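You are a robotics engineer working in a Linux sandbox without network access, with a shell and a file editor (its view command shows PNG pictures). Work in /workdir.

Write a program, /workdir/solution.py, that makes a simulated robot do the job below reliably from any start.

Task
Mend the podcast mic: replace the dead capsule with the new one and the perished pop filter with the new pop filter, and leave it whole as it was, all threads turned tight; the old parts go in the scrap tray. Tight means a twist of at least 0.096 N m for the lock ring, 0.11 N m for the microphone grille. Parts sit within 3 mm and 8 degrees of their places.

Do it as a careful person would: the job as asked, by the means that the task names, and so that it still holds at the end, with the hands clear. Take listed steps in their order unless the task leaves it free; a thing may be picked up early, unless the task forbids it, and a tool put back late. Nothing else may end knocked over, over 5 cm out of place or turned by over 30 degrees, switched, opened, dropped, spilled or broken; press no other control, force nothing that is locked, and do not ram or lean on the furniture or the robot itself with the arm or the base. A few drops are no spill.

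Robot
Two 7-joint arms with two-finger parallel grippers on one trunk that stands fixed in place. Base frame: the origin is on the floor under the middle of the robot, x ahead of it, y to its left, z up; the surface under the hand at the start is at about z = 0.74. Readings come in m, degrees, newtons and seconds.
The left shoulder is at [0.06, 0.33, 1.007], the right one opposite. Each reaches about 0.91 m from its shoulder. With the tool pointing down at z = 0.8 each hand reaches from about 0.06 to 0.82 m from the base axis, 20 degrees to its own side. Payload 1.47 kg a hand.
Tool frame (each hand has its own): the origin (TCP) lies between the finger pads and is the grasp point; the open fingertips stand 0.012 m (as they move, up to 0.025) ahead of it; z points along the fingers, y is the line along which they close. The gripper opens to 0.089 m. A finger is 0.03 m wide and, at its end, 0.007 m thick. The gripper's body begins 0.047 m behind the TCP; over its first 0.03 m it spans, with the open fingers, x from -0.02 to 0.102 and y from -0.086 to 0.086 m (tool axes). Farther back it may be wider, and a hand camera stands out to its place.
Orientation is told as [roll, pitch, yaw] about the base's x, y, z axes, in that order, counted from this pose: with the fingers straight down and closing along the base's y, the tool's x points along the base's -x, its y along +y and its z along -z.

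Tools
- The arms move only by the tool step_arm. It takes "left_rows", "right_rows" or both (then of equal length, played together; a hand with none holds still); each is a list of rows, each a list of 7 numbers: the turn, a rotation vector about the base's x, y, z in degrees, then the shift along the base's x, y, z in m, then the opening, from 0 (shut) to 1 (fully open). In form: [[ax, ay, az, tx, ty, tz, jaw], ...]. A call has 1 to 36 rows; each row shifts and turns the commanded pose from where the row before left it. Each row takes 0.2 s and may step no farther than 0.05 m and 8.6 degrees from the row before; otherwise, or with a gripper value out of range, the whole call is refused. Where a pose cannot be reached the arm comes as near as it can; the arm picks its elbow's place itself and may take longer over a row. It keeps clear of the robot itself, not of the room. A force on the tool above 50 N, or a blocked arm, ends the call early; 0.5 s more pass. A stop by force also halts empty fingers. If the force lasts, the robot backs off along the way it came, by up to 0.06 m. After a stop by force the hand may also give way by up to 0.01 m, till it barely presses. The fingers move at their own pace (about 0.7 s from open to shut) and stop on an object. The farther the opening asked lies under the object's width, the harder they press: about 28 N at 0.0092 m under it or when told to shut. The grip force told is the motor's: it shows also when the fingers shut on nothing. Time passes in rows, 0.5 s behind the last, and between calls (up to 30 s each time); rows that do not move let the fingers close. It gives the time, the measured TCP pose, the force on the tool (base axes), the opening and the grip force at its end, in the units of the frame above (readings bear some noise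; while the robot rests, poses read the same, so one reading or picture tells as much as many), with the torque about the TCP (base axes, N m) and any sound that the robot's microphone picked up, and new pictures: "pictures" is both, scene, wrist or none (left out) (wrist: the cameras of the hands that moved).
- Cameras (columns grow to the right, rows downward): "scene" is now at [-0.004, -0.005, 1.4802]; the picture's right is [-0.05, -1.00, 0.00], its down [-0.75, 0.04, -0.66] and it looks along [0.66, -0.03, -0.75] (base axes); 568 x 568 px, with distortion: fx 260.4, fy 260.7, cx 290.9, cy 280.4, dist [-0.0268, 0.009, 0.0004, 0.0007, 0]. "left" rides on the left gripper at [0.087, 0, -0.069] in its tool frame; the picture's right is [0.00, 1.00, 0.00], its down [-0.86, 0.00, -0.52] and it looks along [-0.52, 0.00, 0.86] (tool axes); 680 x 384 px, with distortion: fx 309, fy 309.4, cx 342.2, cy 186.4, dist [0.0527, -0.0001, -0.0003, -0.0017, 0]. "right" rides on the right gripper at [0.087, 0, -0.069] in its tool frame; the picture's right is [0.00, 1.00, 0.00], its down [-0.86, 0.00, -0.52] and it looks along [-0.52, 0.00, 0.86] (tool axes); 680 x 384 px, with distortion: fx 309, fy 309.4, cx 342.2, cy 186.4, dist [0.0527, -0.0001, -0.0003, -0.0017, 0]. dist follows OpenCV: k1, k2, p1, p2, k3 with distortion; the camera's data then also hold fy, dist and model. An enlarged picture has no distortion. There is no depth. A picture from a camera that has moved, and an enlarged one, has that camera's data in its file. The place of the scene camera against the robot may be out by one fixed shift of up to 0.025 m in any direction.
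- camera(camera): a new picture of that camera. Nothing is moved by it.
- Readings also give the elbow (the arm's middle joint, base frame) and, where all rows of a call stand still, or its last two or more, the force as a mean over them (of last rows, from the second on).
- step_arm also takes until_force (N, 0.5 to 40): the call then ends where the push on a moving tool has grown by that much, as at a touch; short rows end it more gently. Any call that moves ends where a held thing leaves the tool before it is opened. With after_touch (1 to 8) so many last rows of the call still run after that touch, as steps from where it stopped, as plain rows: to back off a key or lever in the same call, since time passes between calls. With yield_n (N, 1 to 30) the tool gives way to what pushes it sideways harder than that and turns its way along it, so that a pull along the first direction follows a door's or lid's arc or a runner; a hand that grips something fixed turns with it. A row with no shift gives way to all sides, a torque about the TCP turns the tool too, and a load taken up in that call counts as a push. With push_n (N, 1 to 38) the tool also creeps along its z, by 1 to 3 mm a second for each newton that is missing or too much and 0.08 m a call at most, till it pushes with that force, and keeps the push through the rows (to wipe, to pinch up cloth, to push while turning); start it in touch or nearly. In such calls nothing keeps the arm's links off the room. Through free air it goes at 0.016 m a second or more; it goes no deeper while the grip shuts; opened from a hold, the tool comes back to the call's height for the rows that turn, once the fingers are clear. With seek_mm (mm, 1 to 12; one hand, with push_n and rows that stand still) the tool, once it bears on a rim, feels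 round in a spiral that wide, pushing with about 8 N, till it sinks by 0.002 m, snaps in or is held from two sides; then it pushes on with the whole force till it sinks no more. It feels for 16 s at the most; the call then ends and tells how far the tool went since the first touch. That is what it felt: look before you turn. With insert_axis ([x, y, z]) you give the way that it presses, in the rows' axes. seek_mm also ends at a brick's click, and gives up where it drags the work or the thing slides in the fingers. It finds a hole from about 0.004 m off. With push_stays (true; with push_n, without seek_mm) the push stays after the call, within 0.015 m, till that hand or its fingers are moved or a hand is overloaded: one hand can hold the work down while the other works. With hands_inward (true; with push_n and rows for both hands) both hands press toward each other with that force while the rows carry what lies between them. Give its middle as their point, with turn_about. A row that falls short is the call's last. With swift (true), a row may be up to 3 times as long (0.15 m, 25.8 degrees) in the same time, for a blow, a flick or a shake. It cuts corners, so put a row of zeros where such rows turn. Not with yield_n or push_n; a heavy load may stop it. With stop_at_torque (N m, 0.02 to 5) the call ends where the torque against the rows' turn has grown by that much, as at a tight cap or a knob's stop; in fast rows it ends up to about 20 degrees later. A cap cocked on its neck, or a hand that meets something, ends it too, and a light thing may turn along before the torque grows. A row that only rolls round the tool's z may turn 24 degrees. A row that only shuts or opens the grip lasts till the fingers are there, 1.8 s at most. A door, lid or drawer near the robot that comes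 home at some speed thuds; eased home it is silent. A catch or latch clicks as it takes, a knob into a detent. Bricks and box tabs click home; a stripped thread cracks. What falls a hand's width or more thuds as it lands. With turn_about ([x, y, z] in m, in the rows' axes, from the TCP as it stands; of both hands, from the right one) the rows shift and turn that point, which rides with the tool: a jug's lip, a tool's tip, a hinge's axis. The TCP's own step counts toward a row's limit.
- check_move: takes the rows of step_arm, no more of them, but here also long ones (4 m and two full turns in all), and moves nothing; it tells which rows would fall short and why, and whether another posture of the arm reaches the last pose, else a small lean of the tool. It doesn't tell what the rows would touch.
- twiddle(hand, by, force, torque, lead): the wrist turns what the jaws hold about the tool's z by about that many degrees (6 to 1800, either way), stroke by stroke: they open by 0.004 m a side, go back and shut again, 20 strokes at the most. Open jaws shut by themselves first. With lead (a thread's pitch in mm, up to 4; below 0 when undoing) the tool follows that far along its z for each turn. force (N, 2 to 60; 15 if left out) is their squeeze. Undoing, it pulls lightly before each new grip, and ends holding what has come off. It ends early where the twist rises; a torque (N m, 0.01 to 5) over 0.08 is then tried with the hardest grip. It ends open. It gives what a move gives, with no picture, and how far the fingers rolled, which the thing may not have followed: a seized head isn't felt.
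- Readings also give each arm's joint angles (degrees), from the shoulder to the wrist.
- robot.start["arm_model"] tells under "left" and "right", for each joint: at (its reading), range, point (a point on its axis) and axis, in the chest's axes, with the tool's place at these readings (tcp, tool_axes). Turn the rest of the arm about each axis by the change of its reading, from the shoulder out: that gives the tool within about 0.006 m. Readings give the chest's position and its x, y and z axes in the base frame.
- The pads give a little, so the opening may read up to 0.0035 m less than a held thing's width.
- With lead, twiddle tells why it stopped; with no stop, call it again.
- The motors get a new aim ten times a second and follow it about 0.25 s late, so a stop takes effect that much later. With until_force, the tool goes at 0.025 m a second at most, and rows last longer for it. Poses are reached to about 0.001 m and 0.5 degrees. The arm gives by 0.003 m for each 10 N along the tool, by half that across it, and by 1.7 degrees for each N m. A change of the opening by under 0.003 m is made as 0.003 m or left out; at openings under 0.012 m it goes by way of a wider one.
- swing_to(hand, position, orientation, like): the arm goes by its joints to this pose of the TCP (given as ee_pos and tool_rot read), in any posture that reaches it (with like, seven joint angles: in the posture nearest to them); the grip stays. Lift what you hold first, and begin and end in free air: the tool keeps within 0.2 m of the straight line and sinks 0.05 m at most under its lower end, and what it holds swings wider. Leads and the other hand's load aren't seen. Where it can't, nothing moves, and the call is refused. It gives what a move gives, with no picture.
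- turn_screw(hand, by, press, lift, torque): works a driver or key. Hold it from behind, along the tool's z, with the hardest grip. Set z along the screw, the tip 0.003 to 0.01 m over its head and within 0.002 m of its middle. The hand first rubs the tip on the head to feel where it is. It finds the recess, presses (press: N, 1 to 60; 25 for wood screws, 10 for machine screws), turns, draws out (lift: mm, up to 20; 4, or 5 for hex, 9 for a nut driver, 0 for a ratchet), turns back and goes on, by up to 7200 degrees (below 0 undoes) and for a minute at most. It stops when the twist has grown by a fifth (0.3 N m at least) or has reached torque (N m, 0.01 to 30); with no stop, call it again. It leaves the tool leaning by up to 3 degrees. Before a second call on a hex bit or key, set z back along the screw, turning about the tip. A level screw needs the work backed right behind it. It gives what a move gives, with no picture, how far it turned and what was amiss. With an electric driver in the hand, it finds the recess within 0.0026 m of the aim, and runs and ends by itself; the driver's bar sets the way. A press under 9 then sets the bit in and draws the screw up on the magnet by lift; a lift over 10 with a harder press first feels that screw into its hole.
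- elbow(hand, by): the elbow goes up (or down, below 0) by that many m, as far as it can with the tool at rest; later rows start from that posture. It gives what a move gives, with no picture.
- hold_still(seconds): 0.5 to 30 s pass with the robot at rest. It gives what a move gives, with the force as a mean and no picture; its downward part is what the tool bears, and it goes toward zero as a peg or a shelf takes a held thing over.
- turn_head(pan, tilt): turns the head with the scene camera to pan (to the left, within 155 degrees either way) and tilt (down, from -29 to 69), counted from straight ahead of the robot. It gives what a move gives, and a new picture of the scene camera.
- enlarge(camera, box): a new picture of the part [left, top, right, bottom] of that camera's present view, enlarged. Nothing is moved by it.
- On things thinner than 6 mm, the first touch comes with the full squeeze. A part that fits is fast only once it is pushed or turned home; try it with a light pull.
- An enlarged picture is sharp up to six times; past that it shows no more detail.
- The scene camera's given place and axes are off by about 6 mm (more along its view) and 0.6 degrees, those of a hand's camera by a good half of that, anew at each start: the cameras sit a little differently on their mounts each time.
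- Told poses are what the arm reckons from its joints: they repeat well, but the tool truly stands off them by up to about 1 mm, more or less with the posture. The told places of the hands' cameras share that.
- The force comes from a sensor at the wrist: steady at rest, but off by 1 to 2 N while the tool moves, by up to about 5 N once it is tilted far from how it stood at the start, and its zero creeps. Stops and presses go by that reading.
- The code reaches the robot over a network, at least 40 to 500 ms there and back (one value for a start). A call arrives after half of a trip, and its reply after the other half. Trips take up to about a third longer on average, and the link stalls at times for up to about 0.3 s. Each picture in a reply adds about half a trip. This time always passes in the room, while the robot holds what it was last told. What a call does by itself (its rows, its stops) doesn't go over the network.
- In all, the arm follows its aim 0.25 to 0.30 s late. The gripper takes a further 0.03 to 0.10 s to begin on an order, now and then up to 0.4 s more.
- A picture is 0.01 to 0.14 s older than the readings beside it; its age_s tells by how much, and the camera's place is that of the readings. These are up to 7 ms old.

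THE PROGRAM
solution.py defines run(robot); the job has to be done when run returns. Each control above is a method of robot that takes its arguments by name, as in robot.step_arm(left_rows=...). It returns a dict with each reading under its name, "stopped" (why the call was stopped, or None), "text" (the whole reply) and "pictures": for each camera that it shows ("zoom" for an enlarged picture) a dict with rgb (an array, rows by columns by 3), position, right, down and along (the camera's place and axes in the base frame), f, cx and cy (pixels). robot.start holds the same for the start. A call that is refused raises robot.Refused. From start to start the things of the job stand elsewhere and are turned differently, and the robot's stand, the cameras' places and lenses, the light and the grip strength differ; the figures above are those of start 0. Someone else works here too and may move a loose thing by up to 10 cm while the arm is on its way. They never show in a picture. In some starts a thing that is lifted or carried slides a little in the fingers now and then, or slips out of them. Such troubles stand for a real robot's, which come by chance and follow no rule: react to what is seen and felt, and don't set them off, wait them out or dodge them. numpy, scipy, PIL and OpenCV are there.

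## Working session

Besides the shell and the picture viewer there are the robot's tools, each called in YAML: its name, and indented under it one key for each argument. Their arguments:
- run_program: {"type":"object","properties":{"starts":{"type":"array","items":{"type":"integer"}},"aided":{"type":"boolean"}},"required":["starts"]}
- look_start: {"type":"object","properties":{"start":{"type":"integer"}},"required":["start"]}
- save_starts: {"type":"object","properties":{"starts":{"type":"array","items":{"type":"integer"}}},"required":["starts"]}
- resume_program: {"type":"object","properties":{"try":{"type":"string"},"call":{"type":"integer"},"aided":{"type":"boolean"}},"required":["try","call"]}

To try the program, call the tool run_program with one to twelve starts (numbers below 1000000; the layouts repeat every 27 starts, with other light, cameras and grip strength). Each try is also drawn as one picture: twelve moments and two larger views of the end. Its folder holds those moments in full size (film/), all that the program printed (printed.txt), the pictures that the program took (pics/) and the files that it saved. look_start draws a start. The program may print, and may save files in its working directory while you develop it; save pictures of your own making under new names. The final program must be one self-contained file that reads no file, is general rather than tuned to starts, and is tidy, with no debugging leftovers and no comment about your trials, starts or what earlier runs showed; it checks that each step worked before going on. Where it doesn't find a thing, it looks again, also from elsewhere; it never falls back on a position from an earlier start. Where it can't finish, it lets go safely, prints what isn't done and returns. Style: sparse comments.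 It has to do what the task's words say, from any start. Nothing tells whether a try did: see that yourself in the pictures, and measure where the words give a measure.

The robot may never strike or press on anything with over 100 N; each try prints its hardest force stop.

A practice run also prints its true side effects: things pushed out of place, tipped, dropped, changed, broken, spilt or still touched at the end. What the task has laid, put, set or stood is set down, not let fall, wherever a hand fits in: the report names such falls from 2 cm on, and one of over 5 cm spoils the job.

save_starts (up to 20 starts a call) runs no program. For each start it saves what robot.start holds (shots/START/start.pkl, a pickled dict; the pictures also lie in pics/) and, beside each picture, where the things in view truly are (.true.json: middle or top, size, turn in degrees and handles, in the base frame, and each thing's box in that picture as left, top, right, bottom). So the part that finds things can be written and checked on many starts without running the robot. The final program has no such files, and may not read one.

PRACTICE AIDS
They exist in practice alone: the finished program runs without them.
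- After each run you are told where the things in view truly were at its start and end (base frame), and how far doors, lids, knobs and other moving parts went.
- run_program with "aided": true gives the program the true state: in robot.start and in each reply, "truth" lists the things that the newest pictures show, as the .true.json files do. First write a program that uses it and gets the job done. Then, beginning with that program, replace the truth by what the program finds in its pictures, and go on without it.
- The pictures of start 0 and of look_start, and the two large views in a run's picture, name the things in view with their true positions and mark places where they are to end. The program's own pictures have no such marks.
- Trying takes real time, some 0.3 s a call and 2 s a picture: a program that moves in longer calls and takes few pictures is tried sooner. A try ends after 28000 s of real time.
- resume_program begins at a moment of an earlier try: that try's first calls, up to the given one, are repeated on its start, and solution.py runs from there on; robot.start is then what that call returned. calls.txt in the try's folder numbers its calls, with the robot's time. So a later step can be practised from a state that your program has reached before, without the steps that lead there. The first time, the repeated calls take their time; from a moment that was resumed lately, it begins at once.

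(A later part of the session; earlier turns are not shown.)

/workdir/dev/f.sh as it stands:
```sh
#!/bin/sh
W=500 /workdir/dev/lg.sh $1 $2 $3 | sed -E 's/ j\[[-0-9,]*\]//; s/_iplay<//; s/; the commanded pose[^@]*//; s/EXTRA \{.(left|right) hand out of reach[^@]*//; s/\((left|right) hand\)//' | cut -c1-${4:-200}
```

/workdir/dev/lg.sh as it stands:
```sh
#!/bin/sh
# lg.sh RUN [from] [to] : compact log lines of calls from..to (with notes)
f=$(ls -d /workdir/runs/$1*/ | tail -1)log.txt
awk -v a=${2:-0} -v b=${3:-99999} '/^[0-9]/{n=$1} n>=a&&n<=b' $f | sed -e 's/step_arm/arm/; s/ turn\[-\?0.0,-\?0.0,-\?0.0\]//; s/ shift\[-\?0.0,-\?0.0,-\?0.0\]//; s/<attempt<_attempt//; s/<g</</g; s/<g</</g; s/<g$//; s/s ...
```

```bash
cd /workdir/dev; ./f.sh 070 0 70 235 | grep -v -E 'fly<|enlarge|camera'
```

```text
0 660.8 start R -> p[0.4003,-0.38,1.0296] r[-0.1,0.0,-14.9] F[0.2,0.0,0.1] M[0.01,0.01,0.0] gap0.048 g0.1 @__init__
# ==== STEP put_on new pop filter t 660.8 call 3
# MIC [0.652, 0.078] true [0.652, 0.078, 0.795] yaw -47.0 q0.95 d[-0.8, -0.6, 0.0] t0.0
# ONMIC new pop filter None err[-2.0, -0.0, -6.0] tilt15 q0.69 d[-0.0, -0.2, -6.3] t0.0 | col[-0.08, 0.13, -0.48, 0.04] n40 False
# SIGHT new pop filter False upright 0 [0.744, 0.066, 0.749] err[90.0, -12.0, -131.0] tilt15 q0.34 d[-16.8, -11.0, 0.0] t0.0 | REC lying q0.43 e2.5
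# SIGHT new pop filter False upright 0 [0.756, 0.135, 0.749] err[102.0, 57.0, -131.0] tilt15 q0.39 d[-10.1, -14.9, 0.0] t0.0 | REC upright q0.39 e0.4
# MIC [0.6527, 0.0779] true [0.652, 0.078, 0.795] yaw -47.0 q0.93 d[0.7, -0.1, 0.0] t0.0
23 702.1 arm L n8 shift[0.7,-0.2,-30.9] jaw0.0520 until_force=6 -> p[0.6523,0.0784,0.8939] r[0.0,-0.1,-8.1] F[-0.3,0.0,-0.4] M[0.03,-0.06,0.0] gap0.0516 g0.0 @move<lower<pull_off<take_off<put_on<attempt
24 703.7 arm L n3 jaw0.0346 -> p[0.6524,0.0784,0.894] r[0.0,-0.1,-8.1] F[-0.2,0.0,-0.4] M[0.03,-0.04,0.0] gap0.0352 g1.3 @jaws<close_on<pull_off<take_off<put_on<attempt
25 705.0 arm L n3 shift[0.0,0.0,13.9] jaw0.0346 -> p[0.6525,0.0774,0.9081] r[-0.1,-0.1,-8.1] F[-0.1,-0.5,-0.5] M[0.1,-0.01,0.0] gap0.0352 g2.1 @move<pull_off<take_off<put_on
26 706.1 arm L n2 shift[0.0,0.0,15.0] jaw0.0346 -> p[0.6525,0.0777,0.9228] r[-0.1,-0.1,-8.1] F[-0.1,-0.4,-0.3] M[0.07,-0.03,0.0] gap0.0352 g1.3 @move<go<pull_off<take_off<put_on<attempt
# INSPECT new pop filter True held [0.0, -0.0, 25.7] err[-1.5, 0.7, -1.9] tilt15 q0.53 d[-0.3, 0.0, 8.3] t1.8 | col[-0.35, 0.46, -0.74, 0.03] n32 True
# !! inspect raised the new pop filter slipped out of the fingers
# !! park raised the new pop filter slipped out of the fingers
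31 710.9 arm L n1 jaw0.0472 -> p[0.555,0.1804,0.9141] r[0.0,0.0,8.3] F[-0.1,-0.3,-0.4] M[0.06,-0.03,-0.01] gap0.0472 g0.0 EXTRA {'heard': 'thud'} @jaws<recover<_attempt2<exp
32 712.0 arm L n2 turn[0.1,0.0,-0.0] shift[0.0,0.0,-0.2] jaw0.0472 -> p[0.555,0.1804,0.9141] r[0.0,0.0,8.3] F[0.0,-0.4,-0.2] M[0.07,-0.02,0.01] gap0.0472 g0.1 @move<recover<_attempt2<exp
# MIC [0.652, 0.078] true [0.652, 0.078, 0.795] yaw -47.0 q0.60 d[-0.3, -0.0, -6.9] t2.1 | col[-0.0, 0.03, -0.57, 0.02] n37 False | q0.93 d[-0.7, 0.1, 0.0] t0.0
# ONMIC new pop filter None err[124.0, -91.0, 125.0] tilt0 q0.43 d[-0.1, -0.5, -1.4] t0.0
# SIGHT new pop filter True upright 0 [0.527, 0.1687, 0.749] err[-1.0, -0.3, 0.0] tilt0 q0.98 d[2.0, 3.7, 0.0] t0.0 | REC upright q0.98 e8.2 | col[-0.39, 0.45, -0.52, 0.04] n40 True
# SIGHT new pop filter True upright 0 [0.5281, 0.1684, 0.749] err[0.1, -0.6, 0.0] tilt0 q0.98 d[1.2, -0.2, 0.0] t0.0 | REC upright q0.98 e7.9 | col[-0.36, 0.46, -0.43, 0.02] n38 True
50 750.5 arm L n10 shift[1.2,-0.2,-49.9] jaw0.0520 until_force=5 -> p[0.5284,0.168,0.7686] r[0.0,0.0,6.1] F[-0.1,-0.4,-0.2] M[0.09,-0.04,0.01] gap0.052 g0.1 @move<lower<pick<fetch<put_on<attempt
# SIGHT new pop filter True upright 0 [0.528, 0.1684, 0.749] err[-0.0, -0.6, 0.0] tilt0 q0.97 d[-0.2, -0.0, 0.0] t0.0
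52 752.6 arm L n3 jaw0.0346 -> p[0.5285,0.168,0.7688] r[0.0,0.0,6.1] F[-0.1,-0.4,-0.1] M[0.08,-0.03,0.01] gap0.0352 g0.6 @jaws<close_on<pick<fetch<put_on<attempt
53 753.9 arm L n3 shift[0.0,0.0,20.0] jaw0.0346 -> p[0.5283,0.1684,0.7894] r[0.0,-0.1,6.1] F[-0.3,-0.3,-0.5] M[0.08,-0.07,0.0] gap0.0352 g0.5 @move<go<pick<fetch<put_on<attempt
# MIC [0.652, 0.0779] true [0.652, 0.078, 0.795] yaw -47.0 q0.95 d[0.0, -0.1, 0.0] t0.0
# INSPECT new pop filter True held [0.5, 0.0, 28.8] err[-0.1, -0.3, 0.3] tilt0 q0.82 d[-0.0, 0.0, 5.0] t0.4 | col[-0.36, 0.46, -0.83, 0.02] n33 True
58 759.9 arm L n2 shift[0.6,-0.1,0.0] jaw0.0346 -> p[0.6525,0.0776,0.9251] r[0.0,0.2,-7.6] F[-0.3,-0.3,-0.4] M[0.06,-0.06,0.0] gap0.0352 g0.3 @move<go<insert<put_on
59 764.2 arm L n18 shift[0.0,0.0,-33.2] jaw0.0346 until_force=3 -> p[0.6531,0.0773,0.8921] r[0.0,0.2,-7.6] F[-0.1,-0.4,0.6] M[0.02,-0.06,0.0] gap0.0352 g0.2 @move<lower<insert<put_on
60 765.4 arm L n1 jaw0.0520 -> p[0.6528,0.0774,0.8917] r[0.2,-0.2,-8.1] F[-0.5,-0.2,-0.4] M[0.04,-0.09,0.0] gap0.052 g0.1 @jaws<put_on<_attempt2<exp
61 766.7 arm L n3 shift[-0.7,0.1,38.2] jaw0.0520 -> p[0.6522,0.0778,0.9306] r[0.1,-0.3,-8.1] F[-0.3,-0.3,-0.4] M[0.06,-0.06,0.01] gap0.052 g0.1 @move<go<put_on<_attempt2
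# ONMIC new pop filter 0.0007 err[0.0, -0.1, 0.0] tilt0 q0.93 d[-0.1, -0.7, -2.3] t0.0 | col[-0.39, 0.46, -0.52, 0.02] n40 True
# ==== STEP put_on grille t 766.7 call 63
# SIGHT grille True upright 0 [0.7388, 0.189, 0.7735] err[0.8, -0.0, 0.5] tilt0 q0.70 d[0.1, -0.1, 0.0] t0.0 | REC upright q0.70 e7.9 | col[0.1, -0.0, -0.65, 0.23] n157 True
66 780.4 arm L n12 shift[0.1,-0.2,-50.0] jaw0.0624 until_force=5 -> p[0.7392,0.1888,0.7873] r[0.0,-0.1,13.5] F[-0.1,-0.4,-0.2] M[0.08,-0.03,-0.01] gap0.062 g0.1 @move<lower<pick<fetch<put_on<attempt
# SIGHT grille True upright 0 [0.7392, 0.1878, 0.7735] err[1.2, -1.2, 0.5] tilt0 q0.72 d[0.3, -1.2, 0.0] t0.0
68 783.0 arm L n1 jaw0.0390 -> p[0.7391,0.189,0.7871] r[0.0,-0.1,13.5] F[-0.3,-0.4,-0.4] M[0.1,-0.05,-0.01] gap0.046 g27.3 @jaws<close_on<pick<fetch<put_on<attempt
69 784.3 arm L n3 shift[0.0,0.0,20.0] jaw0.0390 -> p[0.7389,0.1893,0.8067] r[0.0,-0.1,13.5] F[-0.5,-0.3,-0.8] M[0.04,-0.09,0.01] gap0.046 g27.1 @move<go<pick<fetch<put_on<attempt
```

```bash
cd /workdir/dev; wc -l p1_base.py p2_vision.py shapes.py p3_hand.py p4_job.py; cat p4_job.py
```

```text
   76 p1_base.py
  450 p2_vision.py
   69 shapes.py
  223 p3_hand.py
  707 p4_job.py
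 1525 total

TIPPING_LEANS = {"upright": (0.0, 10.0, 20.0), "lying": (AHEAD,), "flipped": (BACK,)}


class Job:
    def __init__(self, robot):
        self.left, self.right = self.hands = [Hand(robot, side) for side in SHOULDER]
        self.parts = parts()
        (self.foam, self.grille, self.old_filter, self.cap, self.lock, self.damper,
         self.old_capsule, self.new_capsule, self.new_filter) = self.parts
        self.stack = list(self.parts[6::-1])
        self.mic = self.tray = self.worker = None
        self.felt = np.zeros(2)  # how far from where it is seen the mic's axis is found by touch
        self.free = np.zeros(GRID.shape[:2], bool)
        self.heading_for, self.failures, self.setbacks = None, [], 0

    # What stands where

    def on_mic(self, part):
        return Body(part.shape, at(self.mic, part.seat))

    def mic_bodies(self, but=None):
        frame = [Body(shape, at(self.mic, z)) for shape, z in FRAME]
        return frame + [self.on_mic(part) for part in self.stack if part is not but]

    def bodies(self, but=None):
        return self.mic_bodies(but) + [part.body for part in self.parts if part.body and part is not but]

    def in_view(self, hand, but=None):
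        return self.bodies(but) + ([hand.carried] if hand.load not in (None, but) else [])

    def note_table(self, hand, view):
        """Bring the map of the bare mat and the tray's place up to date."""
        hiding = self.in_view(hand)
        colours = view.sample(grid_at(TABLE), hiding) - hand.mat
        self.free = np.where(np.isnan(colours[..., 0]) | is_shade(colours), self.free, is_mat(colours))
        tray = tray_in(view, hand.mat, hiding)
        if tray and (self.tray is None or tray.outdates(self.tray)):
            self.tray = tray

    def room(self):
        """How far the mat is bare round each place, leaving out what only looks like it elsewhere."""
        room = ndimage.distance_transform_edt(self.free) * GRID_STEP
        patches, _ = ndimage.label(room > 0.01)
        return room * (patches > 0) * np.isin(patches, patches[away_from(self.mic) < 0.11])

    def from_edge(self, xy):
        """How far inside the outline of the mat."""
        sides = ConvexHull(np.vstack([GRID[self.room() > 0], self.mic + 0.06 * LEVEL[:, :2], self.mic])).equations
        return -(xy @ sides[:, :2].T + sides[:, 2]).max(-1)

    def may_hold_part(self, xy):
        """Whether the place is on the mat, and not out at its back where the leaflet stands."""
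        out_back = xy[0] > self.mic[0] + 0.2 and all(hand.spare_reach(at(xy, 0.78)) < 0 for hand in self.hands)
        return self.from_edge(xy) > -0.015 and not out_back

    def look_round(self, hand, ahead):
        hand.opening, views = FULL_OPENING, []
        if hand.aim[2] < 0.99:
            hand.go(hand.within_reach(at(hand.aim, 1.0)))
        if abs(hand.yaw) > 80:
            hand.go(yaw=0)
        for y in (0.14, 0.38):
            hand.go([ahead, hand.sign * y, 1.03], yaw=0, lean=0, settle=1)
            views.append(hand.look())
        hand.mat, hand.resting = mat_colour(views), True
        return [(view, hand.mat) for view in views]

    def survey(self):
        """Find the mic by its windshield and stand, then the tray, the bare mat and the new parts."""
        for ahead in (0.40, 0.48, 0.32):
            seen = self.look_round(self.left, ahead) + self.look_round(self.right, ahead)
            stands = [view.locate(Body(STAND, at(xy, TABLE)), LEVEL, 0.06, count=4)
                      for view, mat in seen for score, xy in spots(view, mat, self.foam, 0.875)[:2] if score > 0.25]
            stand, quality = max(stands, key=lambda fit: fit[1], default=(None, 0))
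            if quality > 0.25:
                break
        else:
            raise Trouble("the mic is not in view")
        self.mic = stand.foot[:2]
        hiding = self.mic_bodies() + [self.on_mic(self.foam).shifted(0.015 * heading(a)) for a in range(0, 360, 90)]
        trays = [tray_in(view, mat, hiding) for view, mat in seen]
        self.tray = min(filter(None, trays), key=lambda tray: tray.doubt, default=None)
        self.free = np.any([is_mat(view.sample(grid_at(TABLE), hiding) - mat) for view, mat in seen], 0)
        for part in (self.new_capsule, self.new_filter):
            self.spot(self.right, part)

    def calibrate(self, hand):
        """Seen from three sides, the mic gives its own place and how the camera sits on the hand."""
        views, hand.correction = [], np.zeros(5)
        for turn in (0, 90, 180):
            self.travel(hand, hand.within_reach(at(self.mic, 0.955)), hand.yaw_at(self.mic, turn))
            views.append(hand.zoom(at(self.mic, 0.80), 0.1))
        feet = [view.locate(self.on_mic(self.foam), np.eye(3), 0.02, count=2)[0].foot for view in views]
        ways = np.vstack([np.hstack([LEVEL.T, -view.tool]) for view in views])
        rough = np.linalg.lstsq(ways, np.concatenate(feet - UP * self.foam.seat), rcond=None)[0]
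        bodies = [Body(STAND, at(rough, TABLE)), Body(FOAM, at(rough, self.foam.seat))]
        hand.correction, (stand, foam) = calibrate(views, bodies, np.r_[rough[2:], 0, 0])
        self.mic = stand.foot[:2]
        for view in views:
            view.correct(hand.correction)
            found, quality = view.fit(stand, LEVEL, others=self.mic_bodies()[1:])
            if quality < 0.55 or max(norm(self.mic - body.foot[:2]) for body in (found, foam)) > 0.002:
                raise Trouble("the mic is not where it was seen")

    def get_ready(self):
        self.survey()
        spare = {hand: hand.spare_reach(at(self.mic, 0.95)) for hand in self.hands}
        self.worker = self.right if spare[self.right] > min(0.04, spare[self.left]) else self.left
        for hand in sorted(self.hands, key=lambda hand: hand is self.worker):
            self.calibrate(hand)

    # Getting about

    def safe_height(self, hand):
        return max(body.foot[2] + body.shape.height for body in self.mic_bodies()) + 0.012 + hand.hang

    def travel(self, hand, goal, yaw, lean=0.0):
        """Go up, over the mic and down to the goal, the other hand being out of the way."""
        for other in self.hands:
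            if other is not hand:
                self.rest(other)
        self.heading_for = goal[:2], yaw
        self.fly(hand, goal, yaw, lean)

    def fly(self, hand, goal, yaw, lean=0.0):
        hand.resting = False
        if norm((goal - hand.aim)[:2]) > 0.02 or abs(yaw - hand.yaw) > 10 or lean != hand.lean:
            z = self.safe_height(hand) + 0.025 * (max(abs(lean), abs(hand.lean)) >= AHEAD)
            if hand.aim[2] < z - 0.003:
                hand.go(hand.within_reach(at(hand.aim, z), hand.yaw, hand.lean))
            if abs(hand.lean) >= AHEAD:
                hand.go(hand.within_reach(hand.aim), lean=0.0)
            if abs(yaw - hand.yaw) > 80 and not hand.lean and norm(goal - hand.aim) > 0.003:
                hand.go(yaw=yaw + np.clip(hand.azimuth(hand.aim) - hand.azimuth(goal), -60, 60))
            hand.raise_elbow()
            if abs(lean) >= AHEAD:
                hand.go(hand.within_reach(hand.within_reach(at(goal, z)), yaw, lean), yaw=yaw, lean=0.0)
            if goal[2] < z - 0.003:
                hand.go(hand.within_reach(at(goal, z), yaw, lean), yaw=yaw, lean=lean)
        if goal[2] < hand.low - 0.003:
            hand.go(hand.within_reach(at(goal, min(hand.low, hand.aim[2])), yaw, lean), yaw=yaw, lean=lean)
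            hand.go(goal, settle=1, until_force=6)
        else:
            hand.go(goal, yaw=yaw, lean=lean, settle=1)

    def rest(self, hand):
        if not hand.resting:
            self.fly(hand, np.array([0.40, hand.sign * 0.38, 1.03]), hand.sign * 15)
            hand.resting = True

    def go_over_mic(self):
        """Bring the working hand over the mic, and see exactly where that stands now."""
        hand = self.worker
        for _ in range(4):
            self.travel(hand, at(self.mic, max(0.925, self.safe_height(hand))), hand.yaw_at(self.mic))
            stand, *others = self.in_view(hand)
            found, quality = hand.zoom(stand.middle, 0.085).locate(stand, LEVEL, 0.006, others, count=1)
            if quality < 0.6:
                found, quality = hand.look().locate(stand, LEVEL, 0.11, count=6)
                self.mic = found.foot[:2] if quality > 0.2 else self.mic
                continue
            shift = found.foot[:2] - self.mic
            self.mic = self.mic + shift * (1 if norm(shift) > 0.0006 else 0.4)
            if norm(shift) < 0.004:
                return
        raise Trouble("the mic is not in view")

    def best_way(self, hand, part, ways):
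        """Of these ways, the easiest that keeps the hand clear of all else; or None."""
        others, rated = self.bodies(part)[bool(part.body and part.body.on_stand):], []
        for way in ways:
            turn = abs(way.yaw - hand.azimuth(way.tcp))
            wrist_straight = way.lean == BACK and abs(turn - 180) < 45
            if wrist_straight or hand.spare_reach(way.tcp + 0.05 * UP, way.yaw, way.lean) < -0.003:
                continue
            points = way.tcp + gripper_points(way.opening) @ tool_axes(way.yaw, way.lean).T
            room = min(body.distance(points) for body in others)
            room = min(room, np.maximum(abs(self.inside_tray(points[:, :2])) - 0.006, points[:, 2] - TRAY_RIM).min())
            if room > 0.002:
                off_mat = np.sum(~self.free[cells(points[points[:, 2] < BOARD + 0.015])])
                failures = sum(norm(xy - way.tcp[:2]) < 0.025 and abs(wrapped(2 * (yaw - way.yaw))) < 80
                               for xy, yaw in self.failures)
                effort = 2e-5 * abs(turn - 25) + 3e-4 * abs(way.lean) + 0.3 * abs(way.aside)
                rated.append((min(room, 0.01) - 0.004 * min(off_mat, 3) - 0.02 * failures - effort, way))
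        return max(rated, key=lambda way: way[0])[1] if rated else None

    def way_in(self, hand, part, body, leans, anyhow=False):
        """How the hand best gets at a part that rests there."""
        yaws = [hand.yaw_at(body.middle, turn) for turn in range(-10, 310, 20)]
        if body.posture == "lying":
            turns = range(0, 360, 90) if anyhow else [0]
            yaws = [hand.nearest_yaw(bearing(-body.axis) + turn, body.middle) for turn in turns]
        ways = []
        for yaw, lean, aside in product(yaws, leans, (0, -0.007, 0.007) if anyhow else [0]):
            opening = part.shape.height + 0.016 if part.surplus(body, yaw) else part.wide
            ways.append(Way(part.grip(body, yaw, lean, aside), yaw, lean, opening, aside))
        return self.best_way(hand, part, ways)

    def plan_pick(self, hand, part):
        """Which hand takes a part that this hand needs, and how; or None."""
        body = part.body
        takers = sorted(self.hands, key=lambda taker: -taker.spare_reach(body.middle))
        manners = (TIPPING_LEANS[body.posture], False), ((0.0,), True), ((10.0, 20.0, -30.0, -45.0), True)
        plans = [(((0.0,), False), hand)] * (body.posture == "upright") + list(product(manners, takers))
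        for manner, taker in plans:
            way = self.way_in(taker, part, body, *manner)
            if way:
                return taker, way
        return None

    def way_down(self, hand, cost, level):
        """The cheapest cell at which the hand can put its part down, and the way to do that."""
        part, lean = hand.load, hand.setting_lean
        for tried in range(70):
            cell = np.unravel_index(cost.argmin(), cost.shape)
            if np.isinf(cost[cell]):
                break
            ways = []
            for yaw in (hand.yaw_at(GRID[cell], turn) for turn in range(-10, 310, 20)):
                axes = tool_axes(yaw, lean)
                held = Body(part.shape, axes @ hand.held.foot, axes @ hand.held.axis)
                rests = at_rest(part.shape, GRID[cell], level, held.axis)
                if rests.posture == "upright" or self.way_in(hand, part, rests, TIPPING_LEANS[rests.posture]):
                    tcp = at(GRID[cell] - held.middle[:2], level - held.bottom)
                    ways.append(Way(tcp, yaw, lean, hand.release + 0.004))
            way = self.best_way(hand, part, ways)
            if way:
                return cell, way
            cost = np.where(away_from(GRID[cell]) < min(0.02, 0.005 + tried / 1000), np.inf, cost)
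        raise Trouble(f"there is no room for the {part.name}")

    def parking_costs(self, part, hands):
        """How poorly each place on the mat suits a part that these hands are to reach."""
        room, distance = self.room(), away_from(self.mic)
        fits = (room > part.shape.radius + 0.015) & (distance > 0.105)
        spare = {hand: hand.spare_reach(grid_at(0.85)) for hand in self.hands}
        may_be_tall = ~self.free & (GRID[..., 0] > self.mic[0] + 0.09)
        headroom = ndimage.distance_transform_edt(~may_be_tall, (GRID_STEP, 2 * GRID_STEP))
        cost = distance + 6 * np.maximum(0, 0.1 - headroom)
        cost += 2.5 * np.maximum(0, 0.15 - self.from_edge(GRID)) + 2 * np.maximum(0, 0.06 - np.maximum(*spare.values()))
        cost += 6 * np.maximum(0, 0.14 - distance) + 3 * np.maximum(0, part.shape.radius + 0.045 - room)
        for other in self.parts:
            if other.body and other is not part:
                apart = away_from(other.body.middle) - other.shape.radius - part.shape.radius
                fits &= apart > 0.02
                cost += 5 * np.maximum(0, (0.1 if other.upset else 0.05) - apart)
        for xy, _ in self.failures:
            cost += 0.1 * (away_from(xy) < 0.03)
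        for hand in hands:
            fits &= spare[hand] > 0.01
        return np.where(fits, cost, np.inf)

    def tray_costs(self):
        """How poorly each place suits as one in the tray, beside what is in it already."""
        tray, room = self.tray, self.inside_tray(GRID)
        cost = np.min([away_from(tray.middle + end * tray.long_side) for end in (-0.024, 0.024)], 0)
        cost += 3 * np.maximum(0, 0.045 - room) + 5 * np.maximum(0, 0.005 - self.left.spare_reach(grid_at(0.84)))
        for other in (self.old_capsule, self.old_filter):
            if other.body:
                apart = away_from(other.body.middle)
                cost += 8 * np.maximum(0, 0.042 - apart)
                room = np.minimum(room, apart - 0.01)
        return np.where(room > 0.025, cost, np.inf)

    def inside_tray(self, xy):
        return self.tray.inside(xy) if self.tray else np.full(xy.shape[:-1], -np.inf)

    # Parts on the table

    def looks_like(self, hand, view, part, body):
        colours = view.colours_of(body, self.in_view(hand, part))
        if len(colours) < 6:
            return False
        meshed = np.percentile(colours[:, 3], 90) > 0.16
        return (meshed or part is not self.grille) and same_hue(np.median(colours, 0), hand.mat, part.colour)
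< truncated lines 284-368 >
...}")
        tcp = part.grip(part.body, yaw, lean, way.aside)
        if norm((tcp - hand.position)[:2]) > 0.0012:
            hand.go(tcp)
        self.close_on(hand, part, part.surplus(part.body, yaw))
        across = hand.axes[:, 1]
        stood, part.body = part.body, None
        hand.take(part, stood.shifted(across * ((hand.position - stood.middle) @ across)))
        hand.go(hand.aim + 0.02 * UP, step=0.007)

    def inspect(self, hand):
        """See that the hand still has its part, and how far that has slid down; tells whether it hangs true."""
        if hand.carried.tilt > 3:
            return False
        part, reach = hand.load, 0.007 + hand.load.shape.height / 6
        expected = hand.carried.shifted(-reach / 2 * UP)
        view = hand.zoom(expected.middle, part.shape.height / 2 + 0.03)
        body, quality = view.locate(expected, [UP], reach, tilts=[hand.axes[:, 1]])
        if part.soft and not (quality > 0.4 and self.looks_like(hand, view, part, body)):
            hand.lose()
        if quality < 0.4:
            return False
        hand.last_held = hand.position
        slid = body.middle[2] - hand.carried.middle[2]
        if abs(slid) > 0.0012:
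            hand.take(part, hand.carried.shifted(slid * UP))
        return body.tilt < (8 if part.soft else 5)

    def set_down(self, hand, costs, level):
        """Put the part in the hand on the place of least cost, after a look at it."""
        part, cell, rated = hand.load, None, None
        for _ in range(6):
            cost = costs()
            if cell and cost[cell] < rated + 0.04:
                break
            cell, way = self.way_down(hand, cost, level)
            tcp, yaw, lean = way.tcp, way.yaw, way.lean
            rated, looking = cost[cell], lean * (abs(lean) < AHEAD)
            self.travel(hand, hand.within_reach(at(tcp, self.safe_height(hand)), yaw, looking), yaw, looking)
            self.note_table(hand, hand.look())
        else:
            raise Trouble(f"no place stays free for the {part.name}")
        self.inspect(hand)
        if lean != hand.lean:
            self.fly(hand, at(tcp, hand.low), yaw, lean)
        else:
            hand.go(at(tcp, hand.low))
        z = level + hand.hang
        hand.lower(z - (0.004 if part.soft else 0.008), 3)
        if hand.position[2] > z + 0.012:
            raise Trouble(f"something is in the way of the {part.name}")
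        part.body, release = at_rest(part.shape, hand.carried.middle, level, hand.carried.axis), hand.release
        part.upset, hand.load = bool(lean) or part.body.posture != "upright", None
        hand.jaws(release)
        hand.go(hand.aim + 0.05 * UP, settle=1)
        if lean:
            self.fly(hand, at(part.body.middle, hand.low), yaw)
        if not self.sight(hand, part, 0.012 if part.upset else 0.006):
            self.find(hand, part)

    def park(self, hand, takers):
        part = hand.load
        self.set_down(hand, lambda: self.parking_costs(part, [hand, *takers]), TABLE)

    def fetch(self, hand, part):
        """Get a part into this hand; one that is tipped or hard to get at is first stood in a better place."""
        for _ in range(9):
            if hand.load is part:
                return
            if part.body is None:
                self.find(hand, part)
            plan = self.plan_pick(hand, part)
            if plan:
                taker, way = plan
                plain = taker is hand and part.body.posture == "upright" and not (way.lean or way.aside)
                self.pick(taker, part, way)
                if taker.load and not plain:
                    self.park(taker, [hand])
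            elif not self.make_way(part):
                break
        part.body = None
        raise Trouble(f"the {part.name} is out of reach")

    def make_way(self, part):
        """Move the nearest other part away from this one; tells whether there was one to move."""
        part.upset = True
        apart = {other: other.body.distance(part.body.skin()) for other in self.parts
                 if other.body and other is not part and self.inside_tray(other.body.middle[:2]) < 0}
        for other in sorted(apart, key=apart.get):
            plan = self.plan_pick(self.worker, other) if apart[other] < 0.07 else None
            if plan:
                taker, way = plan
                self.pick(taker, other, way)
                if taker.load:
                    self.park(taker, [self.worker])
                return True
        return False

    def scrap(self, part):
        if self.tray is None:
            self.rest(self.left)
            self.note_table(self.left, self.left.look())
        if self.tray is None:
            raise Trouble("the scrap tray is not in view")
        if part.body and self.inside_tray(part.body.middle[:2]) > 0.012:
            return
        self.fetch(self.left, part)
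        self.set_down(self.left, self.tray_costs, TRAY_FLOOR)
        if self.inside_tray(part.body.middle[:2]) < 0.012:
            raise Trouble(f"the {part.name} is not in the tray")

    # Work on the mic

    def seen_on_mic(self, part, least=0.5):
        """How far above its seat the part sits on the mic, or None if it is not there."""
        hand, body = self.worker, self.on_mic(part)
        view = hand.zoom(body.middle, max(0.035, 0.7 * part.shape.height))
        others, across = self.in_view(hand, part), hand.axes[:, 1]
        found, quality = view.locate(body.shifted(0.003 * UP), [UP], 0.008, others, also=[across])
        if quality < least or norm(found.foot[:2] - self.mic) > 0.003 or not self.looks_like(hand, view, part, found):
            return None
        return found.foot[2] - part.seat

    def trace(self, part):
        """Account for a part that has gone missing. One that was lost over the mic may be back on it."""
        if part.body or part in self.stack or any(hand.load is part for hand in self.hands):
            return
        over_mic = part.near is not None and norm(part.near - self.mic) < 0.04
        if over_mic:
            self.stack.append(part)
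            self.go_over_mic()
            if self.seen_on_mic(part, 0.65) is not None:
                return
            self.stack.pop()
        try:
            self.find(self.worker, part)
        except Trouble:
            if not over_mic:
                raise
            self.stack.append(part)

    def stroke_ends(self):
        return sorted(self.worker.yaw_at(self.mic, turn) for turn in (0, 305))

    def regrip(self, part, yaw):
        hand = self.worker
        hand.jaws(part.width + 0.011)
        hand.go(at(self.mic, hand.aim[2]), yaw=yaw)
        self.close_on(hand, part)

    def twist(self, part, degrees, **options):
        hand = self.worker
        return hand.move(at(self.mic, hand.aim[2] + part.pitch * degrees / 360), yaw=hand.yaw + degrees, **options)

    def unscrew(self, part):
        hand, (first, last) = self.worker, self.stroke_ends()
        for stroke, degrees in enumerate([20] * part.upset + [last - first] * 7):
            self.regrip(part, first)
            self.twist(part, degrees)
            if (stroke >= 3 or part.upset) and not hand.move(hand.aim + 0.006 * UP, step=0.003, until_force=5):
                return
        raise Trouble(f"the {part.name} does not come off its thread")

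    def screw(self, part):
        """Run the thread down in strokes, then tighten by feel."""
        hand, (last, first), turned = self.worker, self.stroke_ends(), 0.0
        self.regrip(part, first)
        idle, seated = hand.read("moment")[2], False
        while not seated:
            if turned > 1900:
                raise Trouble(f"the {part.name} does not take its thread")
            if hand.yaw - last < 10:
                self.regrip(part, first)
            before, fast = hand.yaw, turned < 950
            degrees = min(hand.yaw - last, 960 - turned if fast else 240)
            seated = self.twist(part, -degrees, roll=23.5 if fast else 8, stop_at_torque=0.25 if fast else 0.13)
            turned += before - hand.yaw
        if hand.yaw - last < 35:
            self.regrip(part, hand.yaw + 60)
        for _ in range(12):
            hand.move(yaw=hand.yaw - 3, settle=1)
            if hand.read("moment")[2] - idle > 0.24:
                return
        raise Trouble(f"the {part.name} is not tight")

    def loosen_filter(self):
        """It takes a hard squeeze to pull its rim free, but only a light grip leaves the cap inside it behind."""
        hand = self.worker
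        idle, seated = hand.read("ft_force")[2], hand.position[2]
        hand.jaws(0.02, settle=3)
        for _ in range(4):
            hand.move(hand.aim + 0.002 * UP, step=0.001, settle=1)
            if hand.position[2] > seated + 0.0015 and idle - hand.read("ft_force")[2] < 3:
                break
        hand.restart()

    def pull_off(self, part):
        hand = self.worker
        hand.opening = part.wide
        self.go_over_mic()
        if hand.lower(part.seat + part.hold, 6, self.mic):
            raise Trouble(f"something is in the way of the {part.name}")
        if part is self.old_filter:
            self.loosen_filter()
        if part.pitch:
            self.unscrew(part)
        else:
            self.close_on(hand, part)
        gripped = hand.position
        self.stack.remove(part)
        hand.take(part, Body(part.shape, gripped - part.hold * UP))
        guard = {} if part.soft else {"until_force": 8}
        if hand.move(at(self.mic, self.safe_height(hand) - 0.01), step=0.005, **guard):
            hand.move(gripped, step=0.003)
            self.stack.append(part)
            hand.load = None
            raise Trouble(f"the {part.name} is stuck")
        hand.go(at(self.mic, self.safe_height(hand) + 0.005), settle=1)
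        self.inspect(hand)

    def take_off(self, part):
        hand, scrap = self.worker, part in (self.old_filter, self.old_capsule)
        self.trace(part)
        if part in self.stack:
            self.pull_off(part)
        if hand.load and scrap and hand is self.left:
            self.scrap(part)
        elif hand.load:
            self.park(hand, self.hands if scrap else [])

    def insert(self, part):
        """Lower the part in the hand onto its seat, or onto the start of its thread."""
        hand = self.worker
        goal = at(self.mic + self.felt, part.seat + 2.9 * part.pitch) + hand.position - hand.carried.foot
        hand.go(at(goal, hand.aim[2]))
        for side in (180, 60, -60, 0):
            hand.lower(goal[2] - 0.002, 3 if part is self.new_filter else 6, step=0.002)
            caught = hand.position[2]
            if caught - goal[2] < (0.008 if part is self.foam else 0.0015):
                return
            if part.soft:
                hand.move(at(hand.aim, caught + 0.003))
                hand.move(at(goal + 0.0012 * heading(side), hand.aim[2]))
                continue
            hand.play([hand.row()] * 2, push_n=5, seek_mm=2.5)
            hand.restart()
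            if hand.position[2] > caught - 0.0015:
                hand.move(at(goal, caught + 0.0015))
            else:
                self.felt = self.felt + (hand.position - goal)[:2] / 2
        raise Trouble(f"the {part.name} does not go onto the mic")

    def press_home(self, part):
        hand = self.worker
        hand.jaws(0.0)
        hand.lower(part.seat + part.shape.height + fingertip(0) - 0.001, 6, self.mic)
        hand.go(at(self.mic, self.safe_height(hand) + 0.01))
        hand.jaws(part.wide, settle=1)

    def put_on(self, part):
        hand = self.worker
        self.trace(part)
        if part in self.stack:
            self.take_off(part)
        self.fetch(hand, part)
        self.go_over_mic()
        if not self.inspect(hand):
            raise Trouble(f"the {part.name} has shifted in the fingers")
        self.insert(part)
        self.stack.append(part)
        hand.load = None
        if part.pitch:
            self.screw(part)
        hand.jaws(part.wide)
        hand.go(at(self.mic, self.safe_height(hand) + 0.01), settle=1)
        high = self.seen_on_mic(part)
        if part is self.foam and high is not None and high > 0.0012:
            self.press_home(part)
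            high = self.seen_on_mic(part)
        play = 0.0015 if part is self.damper else 0.0  # a shift within its play looks like one in height
        if high is None or abs(high) > 0.003 + play:
            raise Trouble(f"the {part.name} does not sit right")

    # The whole job

    def recover(self):
        """Get both hands empty and clear after a step that went wrong."""
        for hand in self.hands:
            if hand.resting or self.worker is None:
                continue
            hand.restart()
            try:
                if hand.load:
                    self.inspect(hand)
                    hand.go(hand.within_reach(at(hand.aim, self.safe_height(hand)), hand.yaw, hand.lean), step=0.01)
                    self.park(hand, self.hands)
            except Trouble as trouble:
                print(f"Trouble: {trouble}")
            if not hand.load:
                hand.jaws(min(FULL_OPENING, hand.gap + 0.012))
                hand.move(hand.within_reach(at(hand.aim, self.safe_height(hand)), hand.yaw, hand.lean), step=0.015)

    def attempt(self, step, *arguments):
        self.setbacks = 0
        while True:
            try:
                return step(*arguments)
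            except Trouble as trouble:
                print(f"Trouble: {trouble}")
                self.failures += [self.heading_for] if self.heading_for else []
                self.setbacks += 1
                self.recover()
                if self.setbacks == 8:
                    raise

    def finish(self):
        """Leave both hands empty and clear of the work."""
        for hand in self.hands:
            try:
                if hand.load:
                    z, hand.load = TABLE + hand.hang - 0.005, None
                    hand.lower(z, 4)
                    hand.jaws(min(FULL_OPENING, hand.gap + 0.012))
                self.rest(hand)
            except Trouble as trouble:
                print(f"Trouble: {trouble}")

    def steps(self):
        off = self.parts[:7]
        on = self.new_capsule, self.damper, self.lock, self.cap, self.new_filter, self.grille, self.foam
        return ([("find the mic", self.get_ready)]
                + [(f"take off the {part.name}", self.take_off, part) for part in off]
                + [(f"scrap the {part.name}", self.scrap, part) for part in (self.old_capsule, self.old_filter)]
                + [(f"fit the {part.name}", self.put_on, part) for part in on])


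def run(robot):
    job = Job(robot)
    steps = job.steps()
    try:
        while steps:
            job.attempt(*steps[0][1:])
            steps.pop(0)
        print("The mic is mended.")
    except Trouble:
        print("Not done: " + "; ".join(step[0] for step in steps))
    job.finish()
```

```bash
cd /workdir/dev; sed -n 280,372p p4_job.py
```

```text
        def fits(body, quality):
            lenient = part is self.grille or body.posture != "upright" and (part.soft or between_fingers)
            return quality > (0.45 if lenient or askew else 0.6) and norm(body.middle[:2] - self.mic) > 0.025

        askew = part.upset and self.setbacks > 2  # propped on something, it matches no posture of rest well
        view = hand.zoom(part.body.middle, max(part.shape.radius, part.shape.height / 2) + reach + 0.008)
        others = self.in_view(hand, part)
        found = view.locate(part.body, LEVEL, reach, others, tilts=part.body.swivel)
        body, quality = on_its_level(view, hand.mat, *found, others)
        as_left = known and quality > 0.75 and norm(body.middle - part.body.middle) < 0.004
        if not between_fingers and (part.upset or self.setbacks or not as_left):
            body, quality = on_its_level(view, hand.mat, *view.recognise(part.body, reach, others), others)
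            known = False
        if not known and view.evidence(body, others) + 10 * max(0, quality - 0.55) > (1.2 if askew else 3):
            known = self.looks_like(hand, view, part, body)
        if not (known and fits(body, quality)):
            return False
        part.body, part.upset = body, part.upset or body.posture != "upright"
        return True

    def spot(self, hand, part):
        """Look for a part from where the hand is; tells whether it was found."""
        part.body = None
        view = hand.look()
        self.note_table(hand, view)
        hiding = self.in_view(hand)[part.upset:]  # a part that fell may lie on the stand, the first of these
        found = spots(view, hand.mat, part, TABLE + part.shape.height / 2, hiding)
        found = [spot for spot in found if self.may_hold_part(spot[1])]
        if part.near is not None:
            found.sort(key=lambda spot: norm(spot[1] - part.near) - spot[0])
        for _, xy in found[:4]:
            part.body = Body(part.shape, at(xy, TABLE))
            ray = part.body.middle - view.eye
            raised = part.body.shifted(ray * (STAND_TOP - TABLE) / ray[2])
            if norm(raised.foot[:2] - self.mic) < STAND.radius:
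                part.body = raised
            if self.sight(hand, part, 0.015, known=False):
                return True
        part.body = None
        return False

    def find(self, hand, part):
        """Search for a part that is not where it was last seen: from here, then from all over the table."""
        if part.body:
            part.near = part.body.middle[:2]
            if self.spot(hand, part):
                return
        lookouts = [self.mic + offset for offset in ((-0.08, -0.25), (-0.12, 0), (-0.08, 0.25), (0.03, -0.12))]
        for lookout in [part.near] * (part.near is not None) + lookouts:
            hand = self.left if lookout[1] > 0.1 else self.right if lookout[1] < -0.1 else hand
            self.travel(hand, hand.within_reach(at(lookout, 1.0)), hand.yaw_at(lookout))
            if self.spot(hand, part):
                return
        raise Trouble(f"the {part.name} is not in view")

    def close_on(self, hand, part, surplus=0.0):
        width, squeeze = part.width + surplus, part.squeeze + surplus
        hand.jaws(squeeze, settle=2 * part.soft)
        for _ in range(4):
            if not part.soft or -0.0008 < hand.gap - squeeze < 0.0013:
                break
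            hand.jaws(squeeze + 0.007)  # the jaws can overshoot, and a soft part has to stay round
            hand.jaws(squeeze, settle=2)
        widest = 2 * part.shape.radius if part.body and part.body.posture != "upright" and not surplus else width
        if not width - 0.0045 < hand.gap < widest + 0.004:
            raise Trouble(f"the fingers did not get hold of the {part.name}")

    def pick(self, hand, part, way):
        """Take a part from the table, unless it turns out to rest elsewhere."""
        yaw, lean = way.yaw, way.lean
        hand.opening, expected = way.opening, part.body
        self.travel(hand, way.tcp + 0.05 * UP, yaw, lean)
        if not self.sight(hand, part):
            self.find(hand, part)
        if norm(part.body.middle - expected.middle) > 0.012 or part.body.axis @ expected.axis < 0.985:
            return
        tcp = part.grip(part.body, yaw, lean, way.aside)
        if norm(tcp + 0.05 * UP - hand.aim) > 0.0025:
            self.travel(hand, tcp + 0.05 * UP, yaw, lean)
        blocked = hand.lower(tcp[2], 5, tcp) and hand.position[2] > tcp[2] + 0.003
        if blocked or not self.sight(hand, part, 0.004, between_fingers=True):
            raise Trouble(f"the fingers are not round the {part.name}")
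        tcp = part.grip(part.body, yaw, lean, way.aside)
        if norm((tcp - hand.position)[:2]) > 0.0012:
            hand.go(tcp)
        self.close_on(hand, part, part.surplus(part.body, yaw))
        across = hand.axes[:, 1]
        stood, part.body = part.body, None
        hand.take(part, stood.shifted(across * ((hand.position - stood.middle) @ across)))
        hand.go(hand.aim + 0.02 * UP, step=0.007)

    def inspect(self, hand):
        """See that the hand still has its part, and how far that has slid down; tells whether it hangs true."""
```

```bash
cd /workdir/dev; cat p3_hand.py
```

```text
@dataclass
class Way:
    """A pose of the hand at a part on the table."""
    tcp: np.ndarray
    yaw: float
    lean: float
    opening: float
    aside: float = 0.0  # how far off the middle of the pads the part is


class Hand:
    """One arm. It keeps track of the commanded pose, from which the rows are counted."""

    def __init__(self, robot, side):
        self.robot, self.side = robot, side
        self.sign = 1 if side == "left" else -1
        self.reply = {**robot.start, **robot.camera(camera=side)}
        self.lens = self.reply["pictures"][side]
        self.mount = ((self.lens["position"] - self.position) @ self.axes,
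                      self.axes.T @ np.column_stack([self.lens[k] for k in ("right", "down", "along")]))
        self.opening = self.gap
        self.correction = np.zeros(5)
        self.mat = None
        self.load = self.held = self.held_gap = self.last_held = None
        self.resting = True
        self.take_bearings()

    def read(self, name):
        return np.array(self.reply[f"{self.side}_{name}"], float)

    @property
    def position(self):
        return self.read("ee_pos")

    @property
    def axes(self):
        roll, pitch, yaw = self.read("tool_rot")
        return tool_axes(yaw, -pitch, roll)

    @property
    def gap(self):
        return float(self.read("finger_gap"))

    def take_bearings(self):
        _, pitch, yaw = self.read("tool_rot")
        self.aim, self.aim_axes, self.readings = self.position, self.axes, 1
        by_wrist = self.yaw_at(self.aim, self.read("joint angles")[6] + 165)
        self.yaw, self.lean = by_wrist + wrapped(yaw - by_wrist), -float(np.round(pitch))

    def azimuth(self, point):
        return bearing(point[:2] - SHOULDER[self.side][:2])

    def yaw_at(self, point, turn=0.0):
        """The yaw that lies `turn` degrees (0 to 310) from the near end of the wrist's range."""
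        return self.azimuth(point) + self.sign * (turn + 15)

    def nearest_yaw(self, yaw, point):
        """The yaw within the wrist's range that points most nearly this way."""
        turn = (self.sign * (yaw - self.yaw_at(point)) + 30) % 360 - 30
        return self.yaw_at(point, np.clip(turn, -15, 315))

    def spare_reach(self, point, yaw=0.0, lean=0.0):
        z = tool_axes(yaw, lean)[:, 2]
        to_flange = point - 0.247 * z - SHOULDER[self.side]
        along = to_flange @ z
        return 0.641 - np.hypot(along, np.sqrt((to_flange**2).sum(-1) - along**2) - 0.076)

    def within_reach(self, point, yaw=0.0, lean=0.0):
        while self.spare_reach(point, yaw, lean) < 0:
            point = point - 0.004 * heading(self.azimuth(point))
        return point

    def take(self, part, body):
        """Note that the fingers hold this part, which is now there."""
        self.load, self.held_gap, self.last_held = part, self.gap, self.position
        self.held = Body(body.shape, (body.foot - self.position) @ self.axes, body.axis @ self.axes)

    def lose(self):
        part, self.load = self.load, None
        part.near, part.upset = self.last_held[:2], True
        raise Trouble(f"the {part.name} slipped out of the fingers")

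    @property
    def carried(self):
        return Body(self.held.shape, self.position + self.axes @ self.held.foot, self.axes @ self.held.axis)

    @property
    def hang(self):
        """How far the fingers and what they hold reach below the TCP."""
        return max(0.025, self.position[2] - self.carried.bottom) if self.load else 0.025

    @property
    def release(self):
        """The opening that lets go of the held part."""
        return 0.012 + (self.gap if abs(self.held.axis[1]) > 0.7 else 2 * self.load.shape.radius)

    @property
    def setting_lean(self):
        """The lean at which the held part is upright, or else as much nearer to that as it can rest."""
        if abs(self.held.axis[1]) > 0.7:
            return 0.0
        leans = wrapped(bearing(-self.held.axis[[2, 0]]) + np.array([0, 90, -90, 180]))
        lean = next(lean for lean in leans if BACK - 18 < lean < AHEAD + 8)
        return float(np.clip(5 * round(lean / 5), BACK, AHEAD))

    @property
    def low(self):
        """The height of the TCP below which it might meet a part standing on the table."""
        return TABLE + GRILLE.height + 0.005 + self.hang

    def call(self, control, **arguments):
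        try:
            self.reply = {**self.reply, **getattr(self.robot, control)(**arguments)}
        except self.robot.Refused as refusal:
            raise Trouble(f"the robot refused a call: {refusal}") from None
        return self.reply["stopped"]

    def play(self, rows, **options):
        for first in range(0, len(rows), 36):
            part = [[float(v) for v in row] for row in rows[first:first + 36]]
            if self.call("step_arm", **{f"{self.side}_rows": part}, **options):
                break
        return self.reply["stopped"]

    def row(self, turn=(0, 0, 0), shift=(0, 0, 0)):
        return [*turn, *shift, min(1.0, max(0.0, self.opening / FULL_OPENING))]

    def turn_to(self, axes):
        turn = Rotation.from_matrix(axes @ self.aim_axes.T).as_rotvec(degrees=True)
        self.aim_axes = axes
        return turn

    def rows_to(self, point, yaw, lean, step, roll):
        only_roll = abs(lean) + abs(self.lean) < 0.01 and norm(point - self.aim) < 0.003
        angle = np.hypot(yaw - self.yaw, lean - self.lean)
        count = int(max(1, np.ceil(norm(point - self.aim) / step), np.ceil(angle / (roll if only_roll else 8))))
        rows, origin = [], self.aim
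        for share in np.arange(1, count + 1) / count:
            shift = np.round(origin + share * (point - origin) - self.aim, 4)  # rows count in tenths of a mm
            axes = tool_axes(self.yaw + share * (yaw - self.yaw), self.lean + share * (lean - self.lean))
            rows.append(self.row(self.turn_to(axes), shift))
            self.aim = self.aim + shift
        self.yaw, self.lean = yaw, lean
        return rows

    def trim(self):
        """Rows that take out what the orientation has drifted."""
        turn = self.turn_to(tool_axes(self.yaw, self.lean))
        count = int(np.ceil(norm(turn) / 8)) if norm(turn) > 0.005 else 0
        return [self.row(turn / max(count, 1))] * count

    def move(self, point=None, yaw=None, lean=None, step=0.035, roll=23.5, settle=0, **options):
        """Go straight to a pose; tells why it stopped, if it did."""
        pose = [now if new is None else new for new, now in ((point, self.aim), (yaw, self.yaw), (lean, self.lean))]
        for _ in range(6):
            stopped = self.play(self.trim() + self.rows_to(*pose, step, roll) + [self.row()] * settle, **options)
            if stopped or norm(self.position - self.aim) > 0.005:
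                self.restart()
            loosened = "left the tool" in str(stopped)  # a light grip can set this off and yet hold
            if loosened:
                self.last_held = self.position
            if self.load and not self.load.soft and self.gap < min(self.held_gap - 0.003, self.opening + 0.002):
                self.lose()
            if not loosened:
                break
        return stopped

    def restart(self):
        """After a stop the rows count from where the tool is."""
        self.yaw += wrapped(self.read("tool_rot")[2] - self.yaw)
        self.aim, self.aim_axes, self.readings = self.position, self.axes, 0
        if abs(self.lean + self.read("tool_rot")[1]) > 6:
            self.lean = -float(self.read("tool_rot")[1])

    def go(self, goal=None, **how):
        """A move through free air that has to arrive."""
        goal = np.array(self.aim if goal is None else goal, float)
        stopped = self.move(goal, **how)
        if not stopped and norm(self.position - goal) > 0.005:
            stopped = self.move(goal, **how)
        if stopped or norm(self.position - goal) > 0.005:
            raise Trouble(f"the {self.side} hand did not get to {np.round(goal, 3)}")
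        drift = Rotation.from_matrix(self.axes @ self.aim_axes.T).as_rotvec() * [1, 1, 0]
        if norm(self.position - self.aim) > 0.0015 or norm(drift) > 0.009:
            self.readings = 0
        self.readings += 1
        gain = max(0.12, 1 / (self.readings + 0.3))
        self.aim = self.aim + gain * (self.position - self.aim)
        self.aim_axes = Rotation.from_rotvec(gain * drift).as_matrix() @ self.aim_axes

    def raise_elbow(self):
        """Rolling the wrist swings the elbow aside, in the end up to a joint's limit."""
        if abs((self.read("elbow") - SHOULDER[self.side]) @ heading(self.azimuth(self.aim) + 90)) > 0.08:
            self.call("elbow", hand=self.side, by=0.3)
            self.restart()

    def lower(self, z, force, xy=None, step=0.005):
        """Go down to z by feel; tells whether something was touched."""
        return bool(self.move(at(self.aim if xy is None else xy, z), step=step, until_force=force))

    def jaws(self, opening, settle=0):
        self.opening = opening
        return self.play([self.row()] * (1 + settle))

    def view(self, picture):
        return View(self.reply["pictures"][picture], self.position, self.axes, self.gap, self.mount, self.correction)

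    def look(self):
        self.call("camera", camera=self.side)
        return self.view(self.side)

    def zoom(self, point, radius):
        """An enlarged picture of what lies within radius of a point."""
        lens = self.lens
        height, width = lens["rgb"].shape[:2]
        x, y, z = ((point - self.position) @ self.axes - self.mount[0] - self.correction[:3]) @ self.mount[1]
        middle = np.array([lens["cx"], lens["cy"]]) + lens["f"] * np.array([x, y]) / max(z, 0.03)
        half = np.clip(lens["f"] * radius / max(z, 0.03), 32, height / 2) * np.array([width / height, 1])
        middle = np.clip(middle, half, [width, height] - half)
        self.call("enlarge", camera=self.side, box=[int(v) for v in (*(middle - half), *(middle + half))])
        return self.view("zoom")
```

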